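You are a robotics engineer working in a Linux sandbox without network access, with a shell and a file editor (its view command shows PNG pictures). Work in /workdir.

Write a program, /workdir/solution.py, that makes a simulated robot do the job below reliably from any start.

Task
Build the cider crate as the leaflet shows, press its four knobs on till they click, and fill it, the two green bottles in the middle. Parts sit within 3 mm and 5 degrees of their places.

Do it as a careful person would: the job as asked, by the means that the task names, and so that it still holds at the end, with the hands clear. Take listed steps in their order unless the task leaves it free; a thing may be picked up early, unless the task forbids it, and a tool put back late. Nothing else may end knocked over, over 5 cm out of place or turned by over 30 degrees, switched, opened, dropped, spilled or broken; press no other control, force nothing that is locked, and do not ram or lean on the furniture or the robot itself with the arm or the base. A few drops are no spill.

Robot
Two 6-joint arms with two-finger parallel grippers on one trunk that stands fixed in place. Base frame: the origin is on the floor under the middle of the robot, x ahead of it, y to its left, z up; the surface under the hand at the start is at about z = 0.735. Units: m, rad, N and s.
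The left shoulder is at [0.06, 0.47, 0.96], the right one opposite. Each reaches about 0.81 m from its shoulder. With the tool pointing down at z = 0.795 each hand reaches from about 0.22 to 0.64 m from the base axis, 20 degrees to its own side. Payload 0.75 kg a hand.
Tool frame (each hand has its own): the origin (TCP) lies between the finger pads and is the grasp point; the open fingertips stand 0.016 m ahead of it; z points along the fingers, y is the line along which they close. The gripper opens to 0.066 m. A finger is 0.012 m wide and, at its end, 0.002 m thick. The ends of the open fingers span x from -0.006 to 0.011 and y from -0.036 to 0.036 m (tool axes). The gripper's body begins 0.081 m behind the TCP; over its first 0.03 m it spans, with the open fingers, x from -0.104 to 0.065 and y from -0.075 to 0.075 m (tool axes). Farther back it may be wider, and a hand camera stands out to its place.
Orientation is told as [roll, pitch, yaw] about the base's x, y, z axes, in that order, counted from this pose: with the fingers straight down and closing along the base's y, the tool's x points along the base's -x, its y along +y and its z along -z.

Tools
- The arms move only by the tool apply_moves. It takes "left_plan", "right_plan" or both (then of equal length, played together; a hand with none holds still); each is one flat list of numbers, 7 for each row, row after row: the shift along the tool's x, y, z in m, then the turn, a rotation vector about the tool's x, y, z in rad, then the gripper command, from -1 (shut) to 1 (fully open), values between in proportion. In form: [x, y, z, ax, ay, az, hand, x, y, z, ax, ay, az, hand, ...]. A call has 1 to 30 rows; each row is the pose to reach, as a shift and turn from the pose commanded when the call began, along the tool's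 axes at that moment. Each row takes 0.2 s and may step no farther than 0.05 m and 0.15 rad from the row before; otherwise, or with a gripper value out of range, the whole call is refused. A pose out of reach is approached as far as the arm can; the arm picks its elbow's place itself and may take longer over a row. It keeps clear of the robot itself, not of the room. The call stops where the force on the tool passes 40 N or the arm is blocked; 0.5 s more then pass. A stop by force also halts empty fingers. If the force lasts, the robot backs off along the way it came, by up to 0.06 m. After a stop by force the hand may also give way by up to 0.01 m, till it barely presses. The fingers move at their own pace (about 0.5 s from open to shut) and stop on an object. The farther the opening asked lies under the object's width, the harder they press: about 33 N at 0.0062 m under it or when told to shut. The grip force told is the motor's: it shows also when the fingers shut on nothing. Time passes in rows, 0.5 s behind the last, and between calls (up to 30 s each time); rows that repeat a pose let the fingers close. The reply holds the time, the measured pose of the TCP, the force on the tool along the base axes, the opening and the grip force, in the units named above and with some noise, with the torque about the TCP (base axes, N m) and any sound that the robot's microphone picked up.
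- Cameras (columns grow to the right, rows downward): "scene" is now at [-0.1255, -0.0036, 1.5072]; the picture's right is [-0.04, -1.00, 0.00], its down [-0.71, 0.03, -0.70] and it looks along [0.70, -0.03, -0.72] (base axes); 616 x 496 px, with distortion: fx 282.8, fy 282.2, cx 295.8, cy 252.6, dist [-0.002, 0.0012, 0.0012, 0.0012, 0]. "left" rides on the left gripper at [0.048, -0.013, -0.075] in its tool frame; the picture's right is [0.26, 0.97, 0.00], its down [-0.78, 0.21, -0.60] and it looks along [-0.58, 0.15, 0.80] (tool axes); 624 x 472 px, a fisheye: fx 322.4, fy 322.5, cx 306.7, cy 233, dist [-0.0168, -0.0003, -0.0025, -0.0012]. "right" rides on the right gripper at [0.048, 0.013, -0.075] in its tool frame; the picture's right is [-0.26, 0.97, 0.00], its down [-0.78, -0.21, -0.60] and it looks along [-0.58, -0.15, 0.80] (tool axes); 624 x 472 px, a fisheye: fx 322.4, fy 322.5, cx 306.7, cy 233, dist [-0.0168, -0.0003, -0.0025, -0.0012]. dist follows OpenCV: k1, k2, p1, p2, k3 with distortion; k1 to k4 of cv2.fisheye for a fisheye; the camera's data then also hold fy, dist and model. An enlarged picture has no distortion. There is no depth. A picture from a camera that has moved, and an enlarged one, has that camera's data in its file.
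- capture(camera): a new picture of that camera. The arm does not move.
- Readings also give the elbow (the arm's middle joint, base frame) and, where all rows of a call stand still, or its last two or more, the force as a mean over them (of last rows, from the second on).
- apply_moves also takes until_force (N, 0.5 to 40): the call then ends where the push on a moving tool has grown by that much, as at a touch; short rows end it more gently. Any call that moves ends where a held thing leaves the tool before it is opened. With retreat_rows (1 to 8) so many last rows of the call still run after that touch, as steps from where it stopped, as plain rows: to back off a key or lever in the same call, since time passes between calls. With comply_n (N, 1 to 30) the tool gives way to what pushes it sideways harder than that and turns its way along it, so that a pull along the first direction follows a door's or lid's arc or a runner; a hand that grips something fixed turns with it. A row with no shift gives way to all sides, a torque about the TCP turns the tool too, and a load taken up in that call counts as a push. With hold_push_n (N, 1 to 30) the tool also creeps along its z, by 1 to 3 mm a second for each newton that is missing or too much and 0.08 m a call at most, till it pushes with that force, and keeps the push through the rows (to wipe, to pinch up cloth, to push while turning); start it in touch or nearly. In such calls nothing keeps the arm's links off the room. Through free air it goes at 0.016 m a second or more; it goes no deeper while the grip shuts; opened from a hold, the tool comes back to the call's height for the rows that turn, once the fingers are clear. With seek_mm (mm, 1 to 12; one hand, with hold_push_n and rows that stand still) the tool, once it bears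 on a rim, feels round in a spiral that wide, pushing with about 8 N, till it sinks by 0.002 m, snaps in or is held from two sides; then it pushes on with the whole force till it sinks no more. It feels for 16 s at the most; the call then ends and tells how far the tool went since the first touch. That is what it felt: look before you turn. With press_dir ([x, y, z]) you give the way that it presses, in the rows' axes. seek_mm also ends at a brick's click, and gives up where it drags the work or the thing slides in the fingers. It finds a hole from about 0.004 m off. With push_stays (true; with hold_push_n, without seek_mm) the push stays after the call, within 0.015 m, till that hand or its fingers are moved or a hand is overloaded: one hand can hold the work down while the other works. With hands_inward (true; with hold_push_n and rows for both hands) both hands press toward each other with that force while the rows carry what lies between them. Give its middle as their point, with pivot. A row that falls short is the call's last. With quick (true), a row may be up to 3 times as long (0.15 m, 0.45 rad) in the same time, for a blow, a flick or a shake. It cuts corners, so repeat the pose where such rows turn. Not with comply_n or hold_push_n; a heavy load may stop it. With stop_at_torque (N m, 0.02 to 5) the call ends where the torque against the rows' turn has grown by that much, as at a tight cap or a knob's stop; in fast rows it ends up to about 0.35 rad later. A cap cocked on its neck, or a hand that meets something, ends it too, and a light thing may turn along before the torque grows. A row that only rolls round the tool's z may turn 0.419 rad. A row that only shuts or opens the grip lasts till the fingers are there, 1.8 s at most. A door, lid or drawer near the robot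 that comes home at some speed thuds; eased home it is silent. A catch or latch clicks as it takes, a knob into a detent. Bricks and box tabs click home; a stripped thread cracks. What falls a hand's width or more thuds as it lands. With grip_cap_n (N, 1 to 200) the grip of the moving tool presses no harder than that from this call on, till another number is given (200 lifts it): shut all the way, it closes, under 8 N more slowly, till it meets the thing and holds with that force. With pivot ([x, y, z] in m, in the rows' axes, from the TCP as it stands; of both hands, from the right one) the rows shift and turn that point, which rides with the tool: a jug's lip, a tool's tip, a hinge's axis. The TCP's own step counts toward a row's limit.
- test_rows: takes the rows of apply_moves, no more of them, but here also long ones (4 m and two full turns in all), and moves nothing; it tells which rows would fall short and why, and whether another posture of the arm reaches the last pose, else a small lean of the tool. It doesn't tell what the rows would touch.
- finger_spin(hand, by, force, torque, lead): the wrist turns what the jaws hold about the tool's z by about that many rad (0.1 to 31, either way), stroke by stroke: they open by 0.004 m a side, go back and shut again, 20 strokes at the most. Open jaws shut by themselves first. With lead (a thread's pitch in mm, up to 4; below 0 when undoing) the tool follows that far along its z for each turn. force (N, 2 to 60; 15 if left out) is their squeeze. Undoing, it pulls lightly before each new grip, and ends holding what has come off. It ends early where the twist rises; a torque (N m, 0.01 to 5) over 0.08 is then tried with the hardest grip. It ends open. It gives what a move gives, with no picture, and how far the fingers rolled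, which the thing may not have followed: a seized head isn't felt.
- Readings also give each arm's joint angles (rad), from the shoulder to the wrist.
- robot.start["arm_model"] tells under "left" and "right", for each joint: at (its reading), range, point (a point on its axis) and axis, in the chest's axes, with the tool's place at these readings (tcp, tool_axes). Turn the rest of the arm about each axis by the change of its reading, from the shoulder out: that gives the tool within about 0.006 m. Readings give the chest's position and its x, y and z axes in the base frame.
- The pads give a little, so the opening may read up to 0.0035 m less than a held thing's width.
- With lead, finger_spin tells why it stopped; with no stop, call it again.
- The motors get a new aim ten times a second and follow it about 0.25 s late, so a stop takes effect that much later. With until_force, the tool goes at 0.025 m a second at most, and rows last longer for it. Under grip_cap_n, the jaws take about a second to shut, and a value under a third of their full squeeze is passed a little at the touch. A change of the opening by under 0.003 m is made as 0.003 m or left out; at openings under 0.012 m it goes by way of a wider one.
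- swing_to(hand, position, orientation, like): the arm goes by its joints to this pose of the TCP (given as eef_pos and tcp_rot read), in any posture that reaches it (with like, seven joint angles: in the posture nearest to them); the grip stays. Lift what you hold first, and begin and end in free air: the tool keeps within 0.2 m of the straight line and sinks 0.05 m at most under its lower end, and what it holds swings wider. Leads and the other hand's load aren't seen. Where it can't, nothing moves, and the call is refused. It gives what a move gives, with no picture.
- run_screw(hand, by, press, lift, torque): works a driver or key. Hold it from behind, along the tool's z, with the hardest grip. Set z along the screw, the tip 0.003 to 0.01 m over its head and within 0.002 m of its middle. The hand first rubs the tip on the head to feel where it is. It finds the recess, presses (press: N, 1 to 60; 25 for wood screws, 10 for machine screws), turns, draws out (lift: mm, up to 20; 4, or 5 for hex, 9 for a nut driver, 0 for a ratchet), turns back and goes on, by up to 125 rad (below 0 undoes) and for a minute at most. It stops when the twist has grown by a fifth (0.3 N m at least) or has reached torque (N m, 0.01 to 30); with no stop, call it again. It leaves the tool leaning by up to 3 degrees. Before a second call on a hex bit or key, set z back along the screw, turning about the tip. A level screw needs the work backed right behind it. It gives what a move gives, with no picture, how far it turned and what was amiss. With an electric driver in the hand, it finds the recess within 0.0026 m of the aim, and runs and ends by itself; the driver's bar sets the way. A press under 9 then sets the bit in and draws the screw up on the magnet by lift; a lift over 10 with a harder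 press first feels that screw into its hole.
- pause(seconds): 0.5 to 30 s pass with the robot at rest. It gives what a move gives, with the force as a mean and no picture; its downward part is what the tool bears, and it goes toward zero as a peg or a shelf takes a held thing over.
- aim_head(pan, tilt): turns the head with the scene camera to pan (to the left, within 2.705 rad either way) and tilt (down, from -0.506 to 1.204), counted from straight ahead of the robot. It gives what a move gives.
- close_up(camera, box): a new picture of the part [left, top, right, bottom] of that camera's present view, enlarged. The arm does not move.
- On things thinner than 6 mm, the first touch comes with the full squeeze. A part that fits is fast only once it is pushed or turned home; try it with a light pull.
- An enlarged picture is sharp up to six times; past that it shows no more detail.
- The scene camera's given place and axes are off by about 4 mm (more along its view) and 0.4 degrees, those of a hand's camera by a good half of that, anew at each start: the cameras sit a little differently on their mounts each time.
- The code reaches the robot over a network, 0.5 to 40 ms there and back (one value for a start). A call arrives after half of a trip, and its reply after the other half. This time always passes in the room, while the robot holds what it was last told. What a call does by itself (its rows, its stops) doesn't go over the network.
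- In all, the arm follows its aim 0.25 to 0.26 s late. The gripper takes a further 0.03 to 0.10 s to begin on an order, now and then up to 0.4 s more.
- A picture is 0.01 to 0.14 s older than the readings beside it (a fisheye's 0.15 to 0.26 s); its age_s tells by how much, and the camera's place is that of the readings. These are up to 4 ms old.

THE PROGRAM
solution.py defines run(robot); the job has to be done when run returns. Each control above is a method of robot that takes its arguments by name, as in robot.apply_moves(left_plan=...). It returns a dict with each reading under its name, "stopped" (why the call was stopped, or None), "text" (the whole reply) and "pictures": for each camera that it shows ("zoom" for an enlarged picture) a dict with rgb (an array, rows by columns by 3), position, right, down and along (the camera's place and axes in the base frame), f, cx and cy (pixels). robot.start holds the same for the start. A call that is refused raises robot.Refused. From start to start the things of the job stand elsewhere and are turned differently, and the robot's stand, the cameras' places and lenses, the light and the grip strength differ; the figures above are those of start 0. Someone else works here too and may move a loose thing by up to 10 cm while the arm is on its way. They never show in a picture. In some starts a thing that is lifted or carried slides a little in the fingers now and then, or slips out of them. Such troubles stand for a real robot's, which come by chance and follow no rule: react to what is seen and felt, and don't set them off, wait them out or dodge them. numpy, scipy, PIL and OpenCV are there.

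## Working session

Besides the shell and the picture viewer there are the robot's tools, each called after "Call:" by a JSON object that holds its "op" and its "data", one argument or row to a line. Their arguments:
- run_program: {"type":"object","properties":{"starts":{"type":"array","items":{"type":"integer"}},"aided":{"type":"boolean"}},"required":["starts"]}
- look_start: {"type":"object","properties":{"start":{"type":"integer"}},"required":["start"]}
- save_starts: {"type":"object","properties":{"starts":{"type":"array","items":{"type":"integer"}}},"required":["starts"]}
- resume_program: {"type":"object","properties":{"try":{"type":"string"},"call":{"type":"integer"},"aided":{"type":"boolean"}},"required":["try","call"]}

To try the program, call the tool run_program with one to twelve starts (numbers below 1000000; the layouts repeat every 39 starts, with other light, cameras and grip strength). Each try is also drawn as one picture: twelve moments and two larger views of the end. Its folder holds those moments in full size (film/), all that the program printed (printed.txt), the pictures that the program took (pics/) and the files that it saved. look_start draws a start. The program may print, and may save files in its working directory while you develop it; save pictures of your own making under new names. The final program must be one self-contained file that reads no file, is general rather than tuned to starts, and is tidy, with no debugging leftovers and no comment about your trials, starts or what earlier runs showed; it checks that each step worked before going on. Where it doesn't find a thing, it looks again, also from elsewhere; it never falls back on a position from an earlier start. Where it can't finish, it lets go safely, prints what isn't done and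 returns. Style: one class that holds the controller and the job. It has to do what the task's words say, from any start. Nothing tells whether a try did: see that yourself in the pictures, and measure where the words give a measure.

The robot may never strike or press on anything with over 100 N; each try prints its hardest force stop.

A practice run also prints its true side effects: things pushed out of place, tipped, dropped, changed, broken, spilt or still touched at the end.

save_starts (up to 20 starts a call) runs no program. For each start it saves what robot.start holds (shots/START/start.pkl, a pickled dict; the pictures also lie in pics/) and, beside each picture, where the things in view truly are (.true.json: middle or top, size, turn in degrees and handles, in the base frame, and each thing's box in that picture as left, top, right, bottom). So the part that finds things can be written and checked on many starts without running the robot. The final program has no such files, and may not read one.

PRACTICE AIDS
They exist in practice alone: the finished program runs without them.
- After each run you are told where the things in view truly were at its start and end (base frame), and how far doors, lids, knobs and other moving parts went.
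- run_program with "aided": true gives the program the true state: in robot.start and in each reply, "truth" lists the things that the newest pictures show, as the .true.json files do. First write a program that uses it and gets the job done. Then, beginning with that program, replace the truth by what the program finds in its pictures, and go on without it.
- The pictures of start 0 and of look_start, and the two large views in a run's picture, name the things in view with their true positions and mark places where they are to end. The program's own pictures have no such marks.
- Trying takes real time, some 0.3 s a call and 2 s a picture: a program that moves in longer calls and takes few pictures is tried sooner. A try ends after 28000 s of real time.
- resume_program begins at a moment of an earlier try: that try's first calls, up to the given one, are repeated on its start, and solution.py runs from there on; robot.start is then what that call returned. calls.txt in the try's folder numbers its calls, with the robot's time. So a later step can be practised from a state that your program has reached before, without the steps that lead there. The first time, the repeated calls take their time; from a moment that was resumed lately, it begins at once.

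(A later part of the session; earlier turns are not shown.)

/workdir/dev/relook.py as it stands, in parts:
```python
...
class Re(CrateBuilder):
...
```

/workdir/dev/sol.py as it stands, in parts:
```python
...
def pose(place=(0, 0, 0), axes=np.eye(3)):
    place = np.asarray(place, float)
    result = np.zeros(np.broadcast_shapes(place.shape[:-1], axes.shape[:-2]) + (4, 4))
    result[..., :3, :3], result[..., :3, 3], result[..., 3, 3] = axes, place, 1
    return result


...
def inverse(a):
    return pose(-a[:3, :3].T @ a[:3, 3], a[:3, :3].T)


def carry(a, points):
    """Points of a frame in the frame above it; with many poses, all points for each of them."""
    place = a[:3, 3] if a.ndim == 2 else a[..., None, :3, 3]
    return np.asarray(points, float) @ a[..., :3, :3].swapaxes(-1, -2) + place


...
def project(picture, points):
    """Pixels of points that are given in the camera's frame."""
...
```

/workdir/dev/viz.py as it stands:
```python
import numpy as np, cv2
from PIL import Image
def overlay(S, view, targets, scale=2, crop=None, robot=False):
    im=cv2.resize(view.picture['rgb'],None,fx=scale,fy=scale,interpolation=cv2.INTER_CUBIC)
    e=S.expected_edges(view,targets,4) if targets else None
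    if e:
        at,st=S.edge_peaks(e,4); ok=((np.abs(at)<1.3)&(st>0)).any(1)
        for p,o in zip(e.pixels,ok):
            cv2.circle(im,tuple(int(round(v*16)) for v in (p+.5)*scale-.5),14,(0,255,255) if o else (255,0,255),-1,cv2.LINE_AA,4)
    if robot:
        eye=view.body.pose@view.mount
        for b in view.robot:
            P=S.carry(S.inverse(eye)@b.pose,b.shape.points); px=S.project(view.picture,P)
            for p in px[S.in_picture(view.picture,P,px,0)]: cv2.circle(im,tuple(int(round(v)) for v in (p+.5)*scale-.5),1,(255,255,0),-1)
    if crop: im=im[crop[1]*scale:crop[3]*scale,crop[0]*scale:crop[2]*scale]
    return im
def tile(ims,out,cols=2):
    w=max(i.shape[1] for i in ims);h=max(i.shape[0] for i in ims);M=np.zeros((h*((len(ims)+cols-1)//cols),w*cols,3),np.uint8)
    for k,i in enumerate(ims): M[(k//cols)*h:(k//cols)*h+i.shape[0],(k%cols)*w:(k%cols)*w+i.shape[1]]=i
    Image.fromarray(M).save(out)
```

```bash
cd /workdir; sed -n 1,330p src/p1_geometry.py
```

```text
"""Build the cider crate with two soft arms, guided by a model that is fitted to the pictures.

Every part has a model made of blocks and cones. The same models predict the edges that a
camera should see (to measure poses), and tell whether a hand has room (to plan moves).
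Lengths are in metres, angles in radians; a pose is a 4 x 4 matrix in the base frame.
"""
from contextlib import suppress
from copy import copy, deepcopy
from functools import lru_cache
from itertools import product
from types import SimpleNamespace as Record

import cv2
import numpy as np
from scipy.optimize import linear_sum_assignment
from scipy.spatial.transform import Rotation

TABLE = 0.735
HANDS = ("left", "right")
UP = np.array([0.0, 0.0, 1.0])
DOWN = np.diag([-1.0, 1.0, -1.0])       # tool axes at roll = pitch = yaw = 0
EDGE_NOISE = 1.5                        # pixels; generous, since neighbouring samples err alike

# The kit. A part's origin is the middle of its underside, its x runs along its length.
FLOOR_TOP, BOARD_TOP, POST_TOP = 0.014, 0.0735, 0.100
POST_X, POST_Y, SLOT_X, CELL_X, CELL_Y = 0.110, 0.076, 0.034, 0.068, 0.034
SLAT_WIDTH, SLAT_HEIGHT = 0.022, 0.018
SLAT_LENGTH = {"long": 0.246, "short": 0.178}
DIVIDER_HEIGHT, RACK_BED = 0.060, 0.008
KNOB_HEIGHT, KNOB_RADIUS = 0.024, 0.011
BOTTLE_HEIGHT, BOTTLE_RADIUS = 0.169, 0.0276

# Rough colours in top light; only the sense of the step across an edge is relied on.
RED, WOOD, POST, GREEN = (106, 70, 70), (222, 196, 142), (190, 143, 95), (88, 155, 118)
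WHITE, YELLOW, HOLE = (225, 225, 228), (222, 190, 70), (30, 25, 18)
GOLD, BRASS = (225, 192, 105), (165, 125, 50)
BROWN_GLASS, GREEN_GLASS, RACK, METAL = (66, 34, 26), (42, 72, 40), (125, 88, 58), (48, 48, 56)


# ---------------------------------------------------------------- poses

def turn(vector):
    return Rotation.from_rotvec(np.asarray(vector, float)).as_matrix()


def turn_of(matrix):
    return Rotation.from_matrix(matrix[:3, :3]).as_rotvec()


def about(axis, angles):
    """Rotations about the x (0), y (1) or z (2) axis."""
    angles = np.asarray(angles, float)
    a, b = (axis + 1) % 3, (axis + 2) % 3
    result = np.zeros(angles.shape + (3, 3))
    result[..., axis, axis] = 1
    result[..., a, a] = result[..., b, b] = np.cos(angles)
    result[..., b, a], result[..., a, b] = np.sin(angles), -np.sin(angles)
    return result


def pose(place=(0, 0, 0), axes=np.eye(3)):
    place = np.asarray(place, float)
    result = np.zeros(np.broadcast_shapes(place.shape[:-1], axes.shape[:-2]) + (4, 4))
    result[..., :3, :3], result[..., :3, 3], result[..., 3, 3] = axes, place, 1
    return result


def upright(x, y, z, yaw=0.0):
    return pose(np.stack(np.broadcast_arrays(x, y, z), -1), about(2, yaw))


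def inverse(a):
    return pose(-a[:3, :3].T @ a[:3, 3], a[:3, :3].T)


def carry(a, points):
    """Points of a frame in the frame above it; with many poses, all points for each of them."""
    place = a[:3, 3] if a.ndim == 2 else a[..., None, :3, 3]
    return np.asarray(points, float) @ a[..., :3, :3].swapaxes(-1, -2) + place


def shifted(a, by):
    return pose(a[..., :3, 3] + by, a[..., :3, :3])


def raised(a, by):
    return shifted(a, np.multiply.outer(by, UP))


def twist(a):
    return np.concatenate([a[:3, 3], turn_of(a)])


def untwist(six):
    return pose(six[:3], turn(six[3:]))


def yaw_of(a):
    """Heading of a pose, taken from its y axis so that it also holds for a leaning tool."""
    return np.arctan2(-a[..., 0, 1], a[..., 1, 1])


def tilt_of(a):
    return np.arccos(np.clip(a[..., 2, 2], -1, 1))


def wrap(angle, period=2 * np.pi):
    return (angle + period / 2) % period - period / 2


def length(vectors):
    return np.linalg.norm(vectors, axis=-1)


def unit(vectors):
    return vectors / np.maximum(length(vectors), 1e-12)[..., None]


# ---------------------------------------------------------------- shapes

CORNERS = np.array(list(product((0, 1), repeat=3)))
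BLOCK_EDGES = [(a, b) for a in range(8) for b in range(a) if a ^ b in (1, 2, 4)]
BLOCK_FACES = [np.flatnonzero(CORNERS[:, axis] == side) for axis in range(3) for side in (0, 1)]


def block(low, high, colour):
    """A box between two opposite corners."""
    return np.where(CORNERS, np.maximum(low, high), np.minimum(low, high)).astype(float), colour


def wedge(first, second, colour):
    """A block between two level rectangles, each given as (x0, x1, y0, y1, z)."""
    ends = (first, second)
    return np.array([(ends[k][i], ends[k][2 + j], ends[k][4]) for i, j, k in CORNERS]), colour


def lathe(profile, colour, x=0.0, y=0.0):
    """A body round an upright axis, from (radius, height) points, as a list of cones."""
    return [(x, y, z0, max(z1, z0 + 1e-4), r0, r1, *colour)
            for (r0, z0), (r1, z1) in zip(profile, profile[1:])]


def shape(blocks=(), cones=()):
    """Collect blocks and cones with their face planes and with samples along their edges."""
    cones = np.array(cones, float).reshape(-1, 9)
    normals, offsets, points, tangents = [], [], [np.zeros((0, 3))], [np.zeros((0, 3))]
    for corners, _ in blocks:
        for face in BLOCK_FACES:
            a, b, c, d = corners[face]
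            normal = unit(np.cross(d - a, c - b))
            normal *= np.sign(normal @ (corners[face].mean(0) - corners.mean(0)))
            normals.append(normal)
            offsets.append((corners @ normal).max())
        for a, b in BLOCK_EDGES:
            span = corners[b] - corners[a]
            count = int(round(length(span) / 0.004))
            points.append(corners[a] + np.outer((np.arange(count) + 0.5) / max(count, 1), span))
            tangents.append(np.tile(unit(span), (count, 1)))
    rims = {(x, y, round(z, 3), r): z for x, y, z0, z1, r0, r1 in cones[:, :6]
            for z, r in ((z0, r0), (z1, r1)) if r > 0.002}
    for (x, y, _, radius), z in rims.items():
        angle = np.linspace(0, 2 * np.pi, int(10 + radius * 1100), endpoint=False)
        cos, sin, flat = np.cos(angle), np.sin(angle), np.zeros_like(angle)
        points.append(np.stack([x + radius * cos, y + radius * sin, z + flat], 1))
        tangents.append(np.stack([-sin, cos, flat], 1))
    points = np.concatenate(points)
    low, high = points.min(0), points.max(0)
    return Record(normals=np.reshape(normals, (-1, 6, 3)), offsets=np.reshape(offsets, (-1, 6)),
                  colours=np.array([colour for _, colour in blocks], float), cones=cones,
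                  corners=[corners for corners, _ in blocks], points=points,
                  tangents=np.concatenate(tangents), low=low, high=high,
                  middle=(low + high) / 2, radius=length(high - low) / 2 + 0.002)


def slat_shape(kind, colour):
    half, width = SLAT_LENGTH[kind] / 2, SLAT_WIDTH / 2
    holes = [cone for x in (0.013 - half, half - 0.013) for profile in
             ([(0, -0.0002), (0.0055, -0.0001)], [(0.0055, SLAT_HEIGHT), (0, SLAT_HEIGHT)])
             for cone in lathe(profile, HOLE, x)]
    return shape([block((-half, -width, 0), (half, width, SLAT_HEIGHT), colour)], holes)


def slat_on_edge(kind, colour):
    half, width = SLAT_LENGTH[kind] / 2, SLAT_HEIGHT / 2
    return shape([block((-half, -width, 0), (half, width, SLAT_WIDTH), colour)])


def crate_shape():
    waist = BOARD_TOP - 0.030
    blocks = [block((-0.125, -0.09, 0), (0.125, 0.09, FLOOR_TOP), WOOD),
              block((-0.098, -0.003, FLOOR_TOP), (0.098, 0.003, waist), WOOD)]
    blocks += [block((a, -0.003, waist), (b, 0.003, BOARD_TOP), WOOD)
               for a, b in ((-0.098, -0.0376), (-0.0304, 0.0304), (0.0376, 0.098))]
    post = [(0.005, FLOOR_TOP), (0.005, POST_TOP - 0.004), (0.0025, POST_TOP), (0, POST_TOP)]
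    return shape(blocks, [cone for x in (-POST_X, POST_X) for y in (-POST_Y, POST_Y)
                          for cone in lathe(post, POST, x, y)])


def bottle_shape(colour):
    glass = [(0.026, 0), (BOTTLE_RADIUS, 0.003), (BOTTLE_RADIUS, 0.0985), (0.0144, 0.130),
             (0.0122, 0.140), (0.012, 0.1617)]
    cap = [(0, 0.1616), (0.0139, 0.1617), (0.0137, 0.1684), (0, BOTTLE_HEIGHT)]
    return shape(cones=lathe(glass, colour) + lathe(cap[:3], BRASS) + lathe(cap[2:], GOLD))


SHAPES = {
    "crate": crate_shape(),
    "long": slat_shape("long", WOOD),
    "short": slat_shape("short", GREEN),
    "long on edge": slat_on_edge("long", WOOD),
    "short on edge": slat_on_edge("short", GREEN),
    "divider": shape([block((-0.064, -0.003, 0.030), (0.064, 0.003, DIVIDER_HEIGHT), WHITE),
                      block((-0.064, -0.003, 0), (-0.0036, 0.003, 0.030), WHITE),
                      block((0.0036, -0.003, 0), (0.064, 0.003, 0.030), WHITE)]),
    "knob": shape(cones=lathe([(0, 0), (KNOB_RADIUS, 0), (KNOB_RADIUS, 0.0197),
                               (0.007, KNOB_HEIGHT), (0, KNOB_HEIGHT)], YELLOW)),
    "brown": bottle_shape(BROWN_GLASS),
    "green": bottle_shape(GREEN_GLASS),
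    "rack": shape([block((-0.035, -0.048, 0), (0.035, 0.048, RACK_BED), RACK)] +
                  [block((x - 0.005, -0.043, RACK_BED), (x + 0.005, 0.043, 0.023), RACK)
                   for x in (-0.022, 0.022)]),
    "leaflet": shape([wedge((-0.212, 0.212, 0, 0.164, 0), (-0.212, 0.212, 0.156, 0.164, 0.26), WHITE)]),
}


@lru_cache(maxsize=None)
def hand_shape(opening_mm):
    """The fingers, their rail, the wrist, the camera and its housing, in the tool frame."""
    blocks = [block((-0.024, -0.075, -0.115), (0.030, 0.075, -0.081), METAL),
              block((-0.024, -0.026, -0.215), (0.028, 0.026, -0.115), METAL),
              block((-0.106, -0.028, -0.135), (-0.024, 0.028, -0.081), METAL),
              block((0.030, -0.030, -0.115), (0.066, 0.030, -0.066), METAL)]
    sections = np.array([(-0.0014, 0.0085, 0, 0.0018, 0.016), (-0.0125, 0.020, 0.0017, 0.014, -0.030),
                         (-0.017, 0.024, 0.002, 0.036, -0.046), (-0.024, 0.027, 0.002, 0.042, -0.081)])
    sections[:, 2:4] += opening_mm / 2000
    fingers = [wedge(*(sections[k:k + 2] * (1, 1, side, side, 1)), METAL)
               for k in range(3) for side in (-1, 1)]
    form = shape(fingers + blocks)
    exact = form.points[:, 2] > -0.018      # only the fingers' ends are modelled well enough to fit
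    form.points, form.tangents = form.points[exact], form.tangents[exact]
    return form


def link_shape(span, half_width):
    return shape([block((-half_width, -half_width, -0.03), (half_width, half_width, span), METAL)])


def body_of(form, where, kind=None):
    """A rigid body. One with a carrier rides along with it, at its seat in the carrier's frame."""
    return Record(kind=kind, shape=form, pose=where, carrier=None, seat=None,
                  glass=None, on_edge=False, site=None, moves=0, pressed=False, square=False)


def ride_along(bodies):
    for body in bodies:
        if body.carrier:
            body.pose = body.carrier.pose @ body.seat


def hit_shape(form, origin, rays):
    """Distance, shape-frame normal and colour where each ray first meets the shape."""
    depth = np.full(len(rays), np.inf)
    normal, colour = np.zeros((len(rays), 3)), np.zeros((len(rays), 3))
    index = np.arange(len(rays))
    with np.errstate(divide="ignore", invalid="ignore"):
        if len(form.normals):
            slope = (rays @ form.normals.reshape(-1, 3).T).reshape(len(rays), -1, 6)
            reach = (form.offsets - form.normals @ origin) / slope
            entries = np.where(slope < 0, reach, -np.inf)
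            enter, leave = entries.max(2), np.where(slope >= 0, reach, np.inf).min(2)
            enter = np.where((enter < leave) & (enter > 0), enter, np.inf)
            best = enter.argmin(1)
            depth, colour = enter[index, best], form.colours[best]
            normal = form.normals[best, entries[index, best].argmax(1)]
        if len(form.cones):
            x, y, z0, z1, r0, r1 = form.cones[:, :6].T
            flare = (r1 - r0) / (z1 - z0)
            ox, oy, radius = origin[0] - x, origin[1] - y, r0 + flare * (origin[2] - z0)
            dx, dy, dz = rays[:, :1], rays[:, 1:2], rays[:, 2:]
            a = dx * dx + dy * dy - (flare * dz) ** 2
            b = ox * dx + oy * dy - flare * dz * radius
            root = np.sqrt(b * b - a * (ox * ox + oy * oy - radius * radius))
            reach = np.stack([(-b - root) / a, (-b + root) / a])
            z = origin[2] + reach * dz
            reach = np.where((z >= z0) & (z <= z1) & (reach > 0), reach, np.inf).min(0)
            best = reach.argmin(1)
            reach = reach[index, best]
            nearer = np.flatnonzero(reach < depth)
            best = best[nearer]
            radial = unit(origin[:2] + reach[nearer, None] * rays[nearer, :2] - form.cones[best, :2])
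            normal[nearer] = unit(np.column_stack([radial, -flare[best]]))
            depth[nearer], colour[nearer] = reach[nearer], form.cones[best, 6:]
    return depth, normal, colour


def cast(bodies, origin, rays, rims=None):
    """Distance, shaded colour and body number (-1: the table) that each ray meets first.

    rims is a map of the heights below which the bodies form pits, which are the darker the deeper.
    """
    depth = np.where(rays[:, 2] < -1e-6, (TABLE - origin[2]) / np.minimum(rays[:, 2], -1e-6), 9.0)
    colour, owner = np.tile(np.array(RED, float), (len(rays), 1)), np.full(len(rays), -1)
    for number, body in enumerate(bodies):
        to_middle = carry(body.pose, body.shape.middle) - origin
        along = rays @ to_middle
        near = np.flatnonzero(to_middle @ to_middle - along ** 2 < body.shape.radius ** 2)
        if not len(near):
            continue
        axes = body.pose[:3, :3]
        reach, normal, paint = hit_shape(body.shape, carry(inverse(body.pose), origin),
                                         rays[near] @ axes)
        won = reach < depth[near]
        light = 0.68 + 0.32 * (normal[won] @ axes[2])
        near = near[won]
        if rims is not None:
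            points = origin + reach[won, None] * rays[near] + 0.004 * normal[won] @ axes.T
            light *= 0.15 + 0.85 * np.exp(np.minimum(points[:, 2] - read_map(rims, points), 0) / 0.015)
        depth[near], colour[near], owner[near] = reach[won], paint[won] * light[:, None], number
    return depth, colour, owner


def outline(form, eye):
    """Samples of all edges of a shape, with the flanks of its cones as seen from the eye."""
    points, tangents = [form.points], [form.tangents]
    for x, y, z0, z1, r0, r1 in form.cones[form.cones[:, 3] - form.cones[:, 2] > 0.003, :6]:
        away = np.hypot(eye[0] - x, eye[1] - y)
        grazing = (r0 + (r1 - r0) / (z1 - z0) * (eye[2] - z0)) / max(away, 1e-6)
        if abs(grazing) < 1:
            count = max(1, int((z1 - z0) / 0.003))
            for side in (-1, 1):
```

```bash
cd /workdir; sed -n 330,596p src/p1_geometry.py
```

```text
            for side in (-1, 1):
                angle = np.arctan2(eye[1] - y, eye[0] - x) + side * np.arccos(grazing)
                a, b = (np.array([x + r * np.cos(angle), y + r * np.sin(angle), z])
                        for r, z in ((r0, z0), (r1, z1)))
                points.append(a + np.outer((np.arange(count) + 0.5) / count, b - a))
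                tangents.append(np.tile(unit(b - a), (count, 1)))
    return np.concatenate(points), np.concatenate(tangents)


# ---------------------------------------------------------------- cameras

def camera_pose(picture):
    axes = np.column_stack([picture["right"], picture["down"], picture["along"]])
    return pose(picture["position"], Rotation.from_matrix(axes).as_matrix())


def project(picture, points):
    """Pixels of points that are given in the camera's frame."""
    x, y, z = np.moveaxis(points, -1, 0)
    if picture.get("model") == "fisheye":
        radius = np.maximum(np.hypot(x, y), 1e-9)
        angle = np.minimum(np.arctan2(radius, z), 1.4)
        gain = angle * np.polyval([*picture["dist"][::-1], 1], angle * angle) / radius
        x, y = x * gain, y * gain
    else:
        z = np.maximum(z, 1e-3)
        x, y = x / z, y / z
        if "dist" in picture:
            k1, k2, p1, p2, k3 = picture["dist"]
            square = np.minimum(x * x + y * y, 4.0)
            gain = np.polyval([k3, k2, k1, 1], square)
            x, y = (x * gain + 2 * p1 * x * y + p2 * (square + 2 * x * x),
                    y * gain + 2 * p2 * x * y + p1 * (square + 2 * y * y))
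    return np.stack([picture["cx"] + picture["f"] * x,
                     picture["cy"] + picture.get("fy", picture["f"]) * y], -1)


def in_picture(picture, points, pixels, border=4):
    rows, columns = picture["rgb"].shape[:2]
    return ((pixels[..., 0] > border) & (pixels[..., 0] < columns - 1 - border) &
            (pixels[..., 1] > border) & (pixels[..., 1] < rows - 1 - border) &
            (points[..., 2] > 0.55 * length(points)))


def sample(image, pixels):
    """The image's values at a 2-d array of pixels."""
    return cv2.remap(image, pixels.astype(np.float32), None, cv2.INTER_LINEAR,
                     borderMode=cv2.BORDER_REPLICATE)


def hue(colours):
    """What is left of colours when their brightness is taken out; shade does not change it."""
    logs = 330 * np.log(colours + 25)
    return logs - logs.mean(-1, keepdims=True)


def expected_edges(view, targets, reach):
    """The edges of the targets that a view should show, each with the evidence across it.

    The evidence is the picture's colour step, in the sense that the model predicts, at every
    pixel within `reach` of the predicted place.
    """
    eye = view.body.pose @ view.mount
    back, origin = inverse(eye), eye[:3, 3]
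    parts = [outline(body.shape, carry(inverse(body.pose), origin)) for body in targets]
    owner = np.concatenate([np.full(len(p), k) for k, (p, _) in enumerate(parts)])
    local = np.concatenate([p for p, _ in parts])
    points = np.concatenate([carry(b.pose, p) for b, (p, _) in zip(targets, parts)])
    tangents = np.concatenate([t @ b.pose[:3, :3].T for b, (_, t) in zip(targets, parts)])
    rays, away = unit(points - origin), length(points - origin)
    across = np.cross(rays, tangents)
    seen = carry(back, points)
    keep = np.flatnonzero(in_picture(view.picture, seen, project(view.picture, seen)) &
                          (length(across) > 0.25))
    bodies = view.things + view.robot
    keep = keep[cast(bodies, origin, rays[keep])[0] > away[keep] - 0.001]
    aside = unit(across[keep]) * 2.0 / view.picture["f"]
    sides = [cast(bodies, origin, unit(rays[keep] + sign * aside), view.rims) for sign in (1, -1)]
    contrast, tint = sides[0][1] - sides[1][1], hue(sides[0][1]) - hue(sides[1][1])
    tint *= length(tint)[:, None] > 40
    clearness = np.maximum(length(contrast), length(tint))
    usable = (clearness > 28) & (np.minimum(sides[0][0], sides[1][0]) > away[keep] - 0.012)
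    others = [link for link in view.robot if all(link is not body for body in targets)]
    for sign in (1, -1):
        depth, _, link = cast(others, origin, unit(rays[keep] + sign * 4 * aside))
        usable &= (link < 0) | (depth > away[keep] - 0.003)
    keep, aside, contrast, tint, clearness = (values[usable] for values in (keep, aside, contrast, tint, clearness))
    if not len(keep):
        return None
    pixels = project(view.picture, seen[keep])
    along = unit(project(view.picture, carry(back, points[keep] + 1e-4 * tangents[keep])) - pixels)
    normals = along[:, ::-1] * (1, -1)
    outward = project(view.picture, carry(back, points[keep] + 1e-2 * aside)) - pixels
    normals *= np.sign((outward * normals).sum(1))[:, None]
    line = pixels[:, None] + np.arange(-reach - 1, reach + 2)[:, None] * normals[:, None]
    colours = sum(sample(view.image, line + k * along[:, None]) for k in (-1.2, 0, 1.2)) / 3
    evidence = 0.0
    for values, sense, noise in ((colours, contrast, 0.0), (hue(colours), tint, 2.5)):
        steps = (values[:, 2:] - values[:, :-2]) / 2
        step = np.einsum("nsc,nc->ns", steps, unit(sense))
        evidence = np.maximum(evidence, (step - noise) * (step > 0.6 * length(steps)))
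    return Record(view=view, owner=owner[keep], local=local[keep], pixels=pixels, normals=normals,
                  evidence=evidence, contrast=clearness, across=unit(aside),
                  worth=np.minimum(clearness / 110, 1) ** 2)


def edge_offsets(edges, targets, slots):
    """How far the model's edges now lie from where they were sampled, and the derivatives."""
    view = edges.view
    eye = view.body.pose @ view.mount
    poses = np.array([body.pose for body in targets])[edges.owner]
    points = np.einsum("nij,nj->ni", poses[:, :3, :3], edges.local) + poses[:, :3, 3]
    probes = carry(inverse(eye), points + np.vstack([np.zeros(3), 1e-5 * np.eye(3)])[:, None])
    moved = ((project(view.picture, probes) - edges.pixels) * edges.normals).sum(2)
    slope = ((moved[1:] - moved[0]) / 1e-5).T
    jacobian = np.zeros((len(points), 6 * len(slots)))
    for number, body in [(-1, view.body), *enumerate(targets)]:
        if id(body) not in slots:
            body = body.carrier
        if id(body) in slots:
            rows = edges.owner == number if number >= 0 else slice(None)
            lever = np.cross(points[rows] - body.pose[:3, 3], slope[rows])
            change = np.hstack([slope[rows] @ body.pose[:3, :3], lever @ body.pose[:3, :3]])
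            jacobian[rows, slots[id(body)]] += change if number >= 0 else -change
    return moved[0], jacobian


def belief(body, spread, base=None, expected=None):
    """A prior: the body's pose (relative to base, if given) with a spread along its own axes.

    The spread is six standard deviations or a covariance matrix.
    """
    if expected is None:
        expected = body.pose.copy() if base is None else inverse(base.pose) @ body.pose
    root = np.diag(spread) if np.ndim(spread) == 1 else np.linalg.cholesky(spread)
    return Record(body=body, base=base, expected=expected, weight=np.linalg.inv(root))


def belief_terms(beliefs, slots):
    """Information matrix and gradient of the priors."""
    size = 6 * len(slots)
    information, gradient = np.zeros((size, size)), np.zeros(size)
    for prior in beliefs:
        relative = prior.body.pose if prior.base is None else inverse(prior.base.pose) @ prior.body.pose
        jacobian = np.zeros((6, size))
        if id(prior.body) in slots:
            jacobian[:, slots[id(prior.body)]] = np.eye(6)
        if id(prior.base) in slots:
            back = relative[:3, :3].T
            lever = back @ np.cross(relative[:3, 3], np.eye(3))
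            jacobian[:, slots[id(prior.base)]] = -np.block([[back, lever], [np.zeros((3, 3)), back]])
        jacobian = prior.weight @ jacobian
        information += jacobian.T @ jacobian
        gradient += jacobian.T @ prior.weight @ twist(inverse(prior.expected) @ relative)
    return information, gradient


def edge_peaks(edges, reach):
    """Place and strength (0 to 1) of the local maxima of the evidence."""
    before, here, after = edges.evidence[:, :-2], edges.evidence[:, 1:-1], edges.evidence[:, 2:]
    strength = np.clip(here / (2.0 + 0.07 * edges.contrast[:, None]), 0, 1)
    strength *= (here > before) & (here >= after) & (strength > 0.3)
    refined = 0.5 * (before - after) / np.minimum(before - 2 * here + after, -1e-6)
    return np.arange(1 - reach, reach) + np.clip(refined, -0.5, 0.5), strength


def search_step(views, targets, slots, beliefs, reach):
    """Coarse stage: the step of the free bodies after which most edges meet some evidence."""
    sets = [e for e in (expected_edges(view, targets, reach) for view in views) if e]
    if not sets:
        return np.zeros(6 * len(slots))
    jacobian = np.vstack([edge_offsets(edges, targets, slots)[1] for edges in sets])
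    strength = np.vstack([edge_peaks(edges, reach)[1] for edges in sets]).astype(np.float32)
    worth = np.concatenate([edges.worth for edges in sets])[:, None]
    thinned = slice(None, None, 1 + len(strength) // 500)
    jacobian, strength, worth = jacobian[thinned], strength[thinned], worth[thinned]
    information, gradient = belief_terms(beliefs, slots)
    centre = -np.linalg.solve(information, gradient)
    mean, scatter = centre, 2.0 * np.linalg.inv(information)
    draws, rows = np.random.default_rng(0), np.arange(len(strength))[:, None]
    tries = np.zeros((1, len(mean)))
    for width in np.geomspace(reach / 5, 1.0, 7):
        distance = np.arange(strength.shape[1])
        closeness = np.exp(-0.5 * ((distance[:, None] - distance) / width) ** 2).astype(np.float32)
        support = np.pad(worth * np.minimum(strength @ closeness, 1), ((0, 0), (1, 1)))
        tries = np.vstack([tries[:20], draws.multivariate_normal(mean, scatter, 1200, method="eigh")])
        columns = np.clip(np.rint(jacobian @ tries.T).astype(int) + reach, 0, 2 * reach)
        surprise = (((tries - centre) @ information) * (tries - centre)).sum(1)
        tries = tries[np.argsort(0.3 * surprise - support[rows, columns].sum(0))[:60]]
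        mean, scatter = tries[:15].mean(0), 0.85 * np.cov(tries.T) + 0.15 * scatter
    return tries[0]


def fit_poses(views, targets, beliefs, reaches=(16,)):
    """Fit the bodies that have beliefs, so that the targets' edges match the views.

    Returns the covariance of each free body and, for each target, how many edge samples were
    expected and how many of them were found, with those of its riders. The counts are matrices,
    by the direction in which the samples hold the target; faint samples count for less.
    """
    free = list({id(body): body for prior in beliefs for body in (prior.base, prior.body) if body}.values())
    slots = {id(body): slice(6 * k, 6 * k + 6) for k, body in enumerate(free)}

    def take(step):
        for body in free:
            body.pose = body.pose @ untwist(step[slots[id(body)]])
        ride_along(body for body in targets if id(body) not in slots)

    for reach in reaches:
        take(search_step(views, targets, slots, beliefs, reach))
    for reach, gates in ((8, (5, 4, 3, 2.5)), (4, (2.5, 2, 1.6, 1.6))):
        sets = [e for e in (expected_edges(view, targets, reach) for view in views) if e]
        peaks = [edge_peaks(edges, reach) for edges in sets]
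        for gate in gates:
            information, gradient = belief_terms(beliefs, slots)
            expected, found = np.zeros((2, len(targets), 3, 3))
            for edges, (places, strengths) in zip(sets, peaks):
                moved, jacobian = edge_offsets(edges, targets, slots)
                misses = moved[:, None] - places
                weights = strengths * np.maximum(1 - (misses / gate) ** 2, 0) ** 2
                chosen = np.arange(len(moved)), weights.argmax(1)
                weighted = jacobian.T * weights[chosen] * edges.worth / EDGE_NOISE ** 2
                information += weighted @ jacobian
                gradient += weighted @ misses[chosen]
                holds = np.einsum("n,ni,nj->nij", edges.worth, edges.across, edges.across)
                np.add.at(expected, edges.owner, holds)
                np.add.at(found, edges.owner, holds * (weights[chosen] > 0.1)[:, None, None])
            take(-np.linalg.solve(information, gradient))
    scatter = np.linalg.inv(information)
    groups = {id(body): [other is body or other.carrier is body for other in targets] for body in targets}
    return Record(expected={key: expected[group].sum(0) for key, group in groups.items()},
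                  found={key: found[group].sum(0) for key, group in groups.items()},
                  scatter={key: scatter[slot, slot] for key, slot in slots.items()})


def refit(fit, views, group, starts, beliefs):
    """Fit the first body of a group anew from each start, and keep a pose that shows clearly better.

    beliefs is called at each start for the priors. Returns the fit that goes with the pose kept.
    """
    def support(result):
        return np.trace(result.found[id(body)] - 0.4 * result.expected[id(body)])

    body = group[0]
    best, place = support(fit) + 0.12 * np.trace(fit.expected[id(body)]) + 3, body.pose
    for body.pose in starts if agreement(fit, body) < 0.75 else ():
        ride_along(group[1:])
        other = fit_poses(views, group, beliefs(), (30, 12))
        if support(other) > best:
            fit, best, place = other, support(other), body.pose
    body.pose = place
    return fit


def agreement(fit, body):
    """The share of a body's edges that were found, in the direction in which it is least."""
    found, expected = (counts[id(body)] + 3 * np.eye(3) for counts in (fit.found, fit.expected))
    return np.linalg.eigvals(np.linalg.solve(expected, found)).real.min()


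def confirmed(fit, body):
    found, expected = np.trace(fit.found[id(body)]), np.trace(fit.expected[id(body)])
    return found > max(6, 0.5 * expected) and agreement(fit, body) > 0.42


def refuted(fit, body):
    return agreement(fit, body) < 0.33
```

```bash
cd /workdir; cat > dev/t23.py <<'E'
"show sight pictures: raw (brightened) crops"
from relook import *
import cv2
out=[]
for a in sys.argv[1:]:
    d,n=a.split(':'); b=Re(f'/workdir/runs/{d}/look_{int(n):04d}.pkl')
    for k,p in enumerate(b.pics):
        im=p['rgb']; g=(255*(im/255.)**0.55).astype(np.uint8)
        if k==0:
            cam=b.arm.hand.pose@b.arm.mount
            px=project(p,carry(inverse(cam),carry(b.crate.pose,[(0,0,0.08)])))[0]
            x,y=int(np.clip(px[0]-150,0,624-300)),int(np.clip(px[1]-150,0,472-300)); g=g[y:y+300,x:x+300]
        g=cv2.resize(g,(600,600) if k==0 else (745,600),interpolation=cv2.INTER_CUBIC); out.append(g)
rows=[np.hstack(out[i:i+2]) for i in range(0,len(out),2)]
cv2.imwrite('/workdir/v/a.jpg',np.vstack(rows)[...,::-1])
E
cd dev; OMP_NUM_THREADS=1 python t23.py 039_start152:1113 039_start153:914
```

```text
(no output)
```

View /workdir/v/a.jpg

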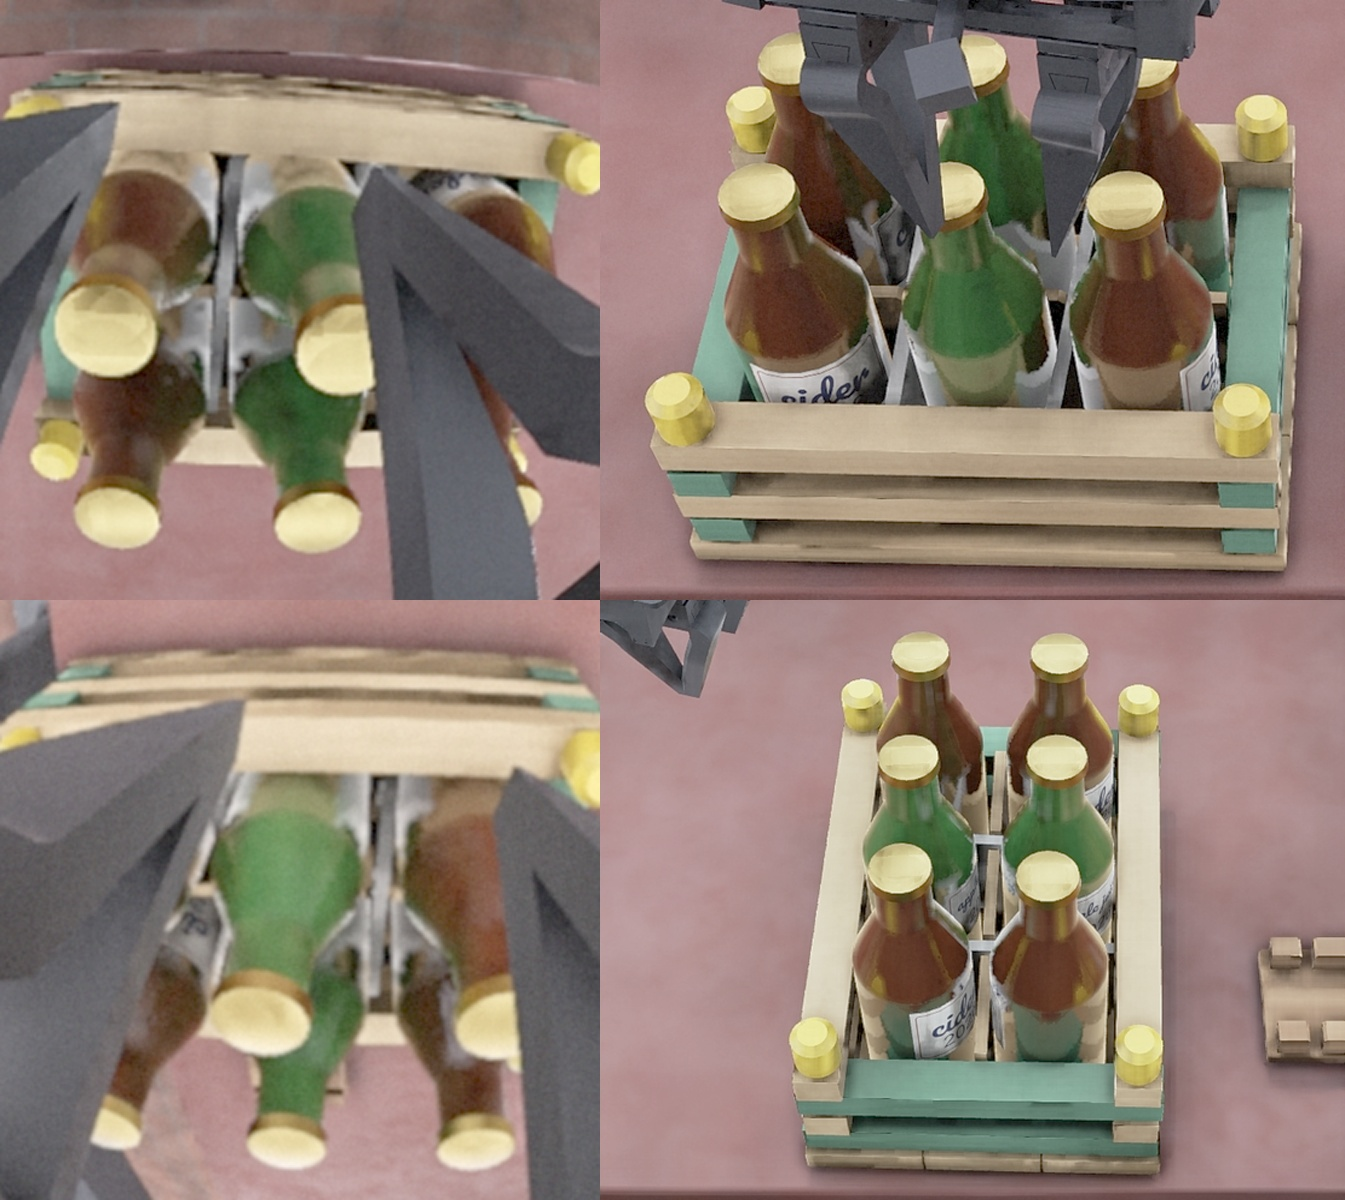

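```bash
cd /workdir; dev/lg 039_start152 1112 1142 'xxxxx' 190 | head -60; dev/lg 039_start158 889 900 'xxxxx' 190
```

```text
[1113 1781s] look l hand [0.1 0.1 0.] [0.4 0.5 -1.2] 32/47 0.64 all 2399/3135
[1113 1781s] crate [-0. 0.1 0.] [-0. -0. 0.7] sd [0.1 0.1 0.] 1237/1648 0.70
[1113 1781s] divider [0. 0.1 0.] [-0.2 -0. 70.2] sd [0.5 0.4 0.3] 7/20 0.47
[1113 1781s] SIGHT (0, -0.034, 0) 6.8
[1115 1789s] l 23 rows z 229.4 miss [-0.3 -1. -0.] [1.1 -4.3 -1.3] F [0.5 -1.4 4.] open 55.4
[1117 1789s] look l hand [-1.7 -1. 1.2] [-2.7 -1.6 1.1] 38/45 0.78 all 2777/3506
[1117 1789s] crate [0. 0. 0.] [-0. -0. -0.3] sd [0. 0.1 0.] 1414/1813 0.74
[1117 1789s] bottle [0.1 -0.2 0.1] [-0.4 -0.4 0.6] sd [0.5 0.4 0.2] 105/131 0.77
[1117 1789s] STRAIGHTEN SHOVE
[1118 1791s] l 1 rows z 208.0 miss [-0.1 0.3 0.5] [0.5 0.4 -3.9] F [0.1 -1. 4.8] open 41.3
[1119 1792s] l 1 rows z 181.6 miss [-0.9 -0.2 -0.9] [-1.5 4.9 7.8] F [3.1 -1.2 3.6] open 41.3
[1120 1793s] l 1 rows z 175.9 miss [0.3 0.1 0.4] [4.3 4.9 0.4] F [0.4 -0.5 3.6] open 41.3
[1120 1793s] lower 3 calls, ends [0.2 0.2 0.4] [4.3 4.9 0.4]
[1123 1798s] TROUBLE RuntimeError('the left arm fell short') 
[1125 1802s] l 9 rows z 261.3 miss [-0. 0.8 -2.] [4.6 3.9 4.2] F [2.7 -2.6 -10.6] open 26.5
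[1127 1803s] SURVEY head [-1.1 -4. -12.7 -3.8 1.8 -2.5] new [] gone [] moved [] missing []
[1127 1803s] TROUBLE in recover RuntimeError('the left arm has no way to [0.3 0.6 1.]')
[1129 1806s] l 4 rows z 286.1 miss [0.2 0.5 -1.3] [1.6 -1.2 0.5] F [-9.6 8.7 -8.2] open 26.5
[1131 1807s] SURVEY head [-1.1 -4. -12.7 -3.8 1.8 -2.5] new [] gone [] moved [] missing []
[1131 1807s] TROUBLE in recover RuntimeError('the left arm has no way to [0.3 0.6 1.]')
[1133 1810s] l 4 rows z 311.0 miss [0.3 -0.2 -0.2] [1.3 -1. 2.8] F [-13.1 10.6 -11.9] open 26.5
[1135 1811s] SURVEY head [-1.1 -4. -12.7 -3.8 1.8 -2.5] new [] gone [] moved [] missing []
[1135 1811s] TROUBLE in recover RuntimeError('the left arm has no way to [0.3 0.6 1.]')
[1137 1814s] l 4 rows z 335.1 miss [0.3 0.4 -1.1] [1.8 0. 1.] F [-14. 12.1 -12.7] open 26.5
[1139 1815s] SURVEY head [-1.1 -4. -12.7 -3.8 1.8 -2.5] new [] gone [] moved [] missing []
[1139 1815s] TROUBLE in recover RuntimeError('the left arm has no way to [0.3 0.6 1.]')
[1141 1818s] l 4 rows z 358.5 miss [0.4 0.3 -1.7] [6.7 2.5 3.6] F [-14.4 12.3 -14.3] open 26.5
[890 1298s] look l hand [0.5 0.3 -0.9] [-1.4 3.4 1.1] 13/21 0.52 all 1988/2481
[890 1298s] crate [-0. -0. 0.] [-0. -0. 1.3] sd [0.1 0.1 0.] 1026/1308 0.76
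[890 1298s] divider [-0.1 0.3 0.] [-0.7 0. -45.6] sd [0.5 0.4 0.3] 4/6 0.80
[890 1298s] SIGHT (0, 0.034, 0) -3.0
[892 1306s] l 22 rows z 232.2 miss [-2.4 -0.9 3.] [0.1 7.1 -4.3] F [1.3 -1.4 4.] open 55.7
[894 1306s] look l hand [-2.1 -0.3 -0.1] [0.2 -8.7 -1.1] 19/44 0.40 all 2456/3004 REFUTED ['short 54/65 0.30']
[894 1306s] crate [0. -0. 0.] [-0. -0. -0.1] sd [0. 0.1 0.] 1241/1539 0.78
[894 1306s] bottle [0.1 0. 0.3] [1.4 -0. -0.4] sd [0.5 0.4 0.3] 90/103 0.79
[894 1306s] STRAIGHTEN SHOVE
[895 1307s] l 1 rows z 206.9 miss [-0.9 0.8 -0.7] [0.3 -3.5 0.4] F [-0.1 -1.1 3.5] open 41.6
[896 1308s] l 1 rows z 183.5 miss [-0.5 -0.2 0.9] [0.8 -2.7 1.5] F [1.9 -1.8 5.] open 41.6
[897 1310s] l 1 rows z 174.7 miss [0.2 -0.6 -0.9] [-2.4 2.6 -0.6] F [1.6 -3.1 4.4] open 41.6
[897 1310s] lower 3 calls, ends [0.2 -0.6 -0.9] [-2.4 2.6 -0.6]
[899 1314s] TROUBLE RuntimeError('the left arm fell short') 
```

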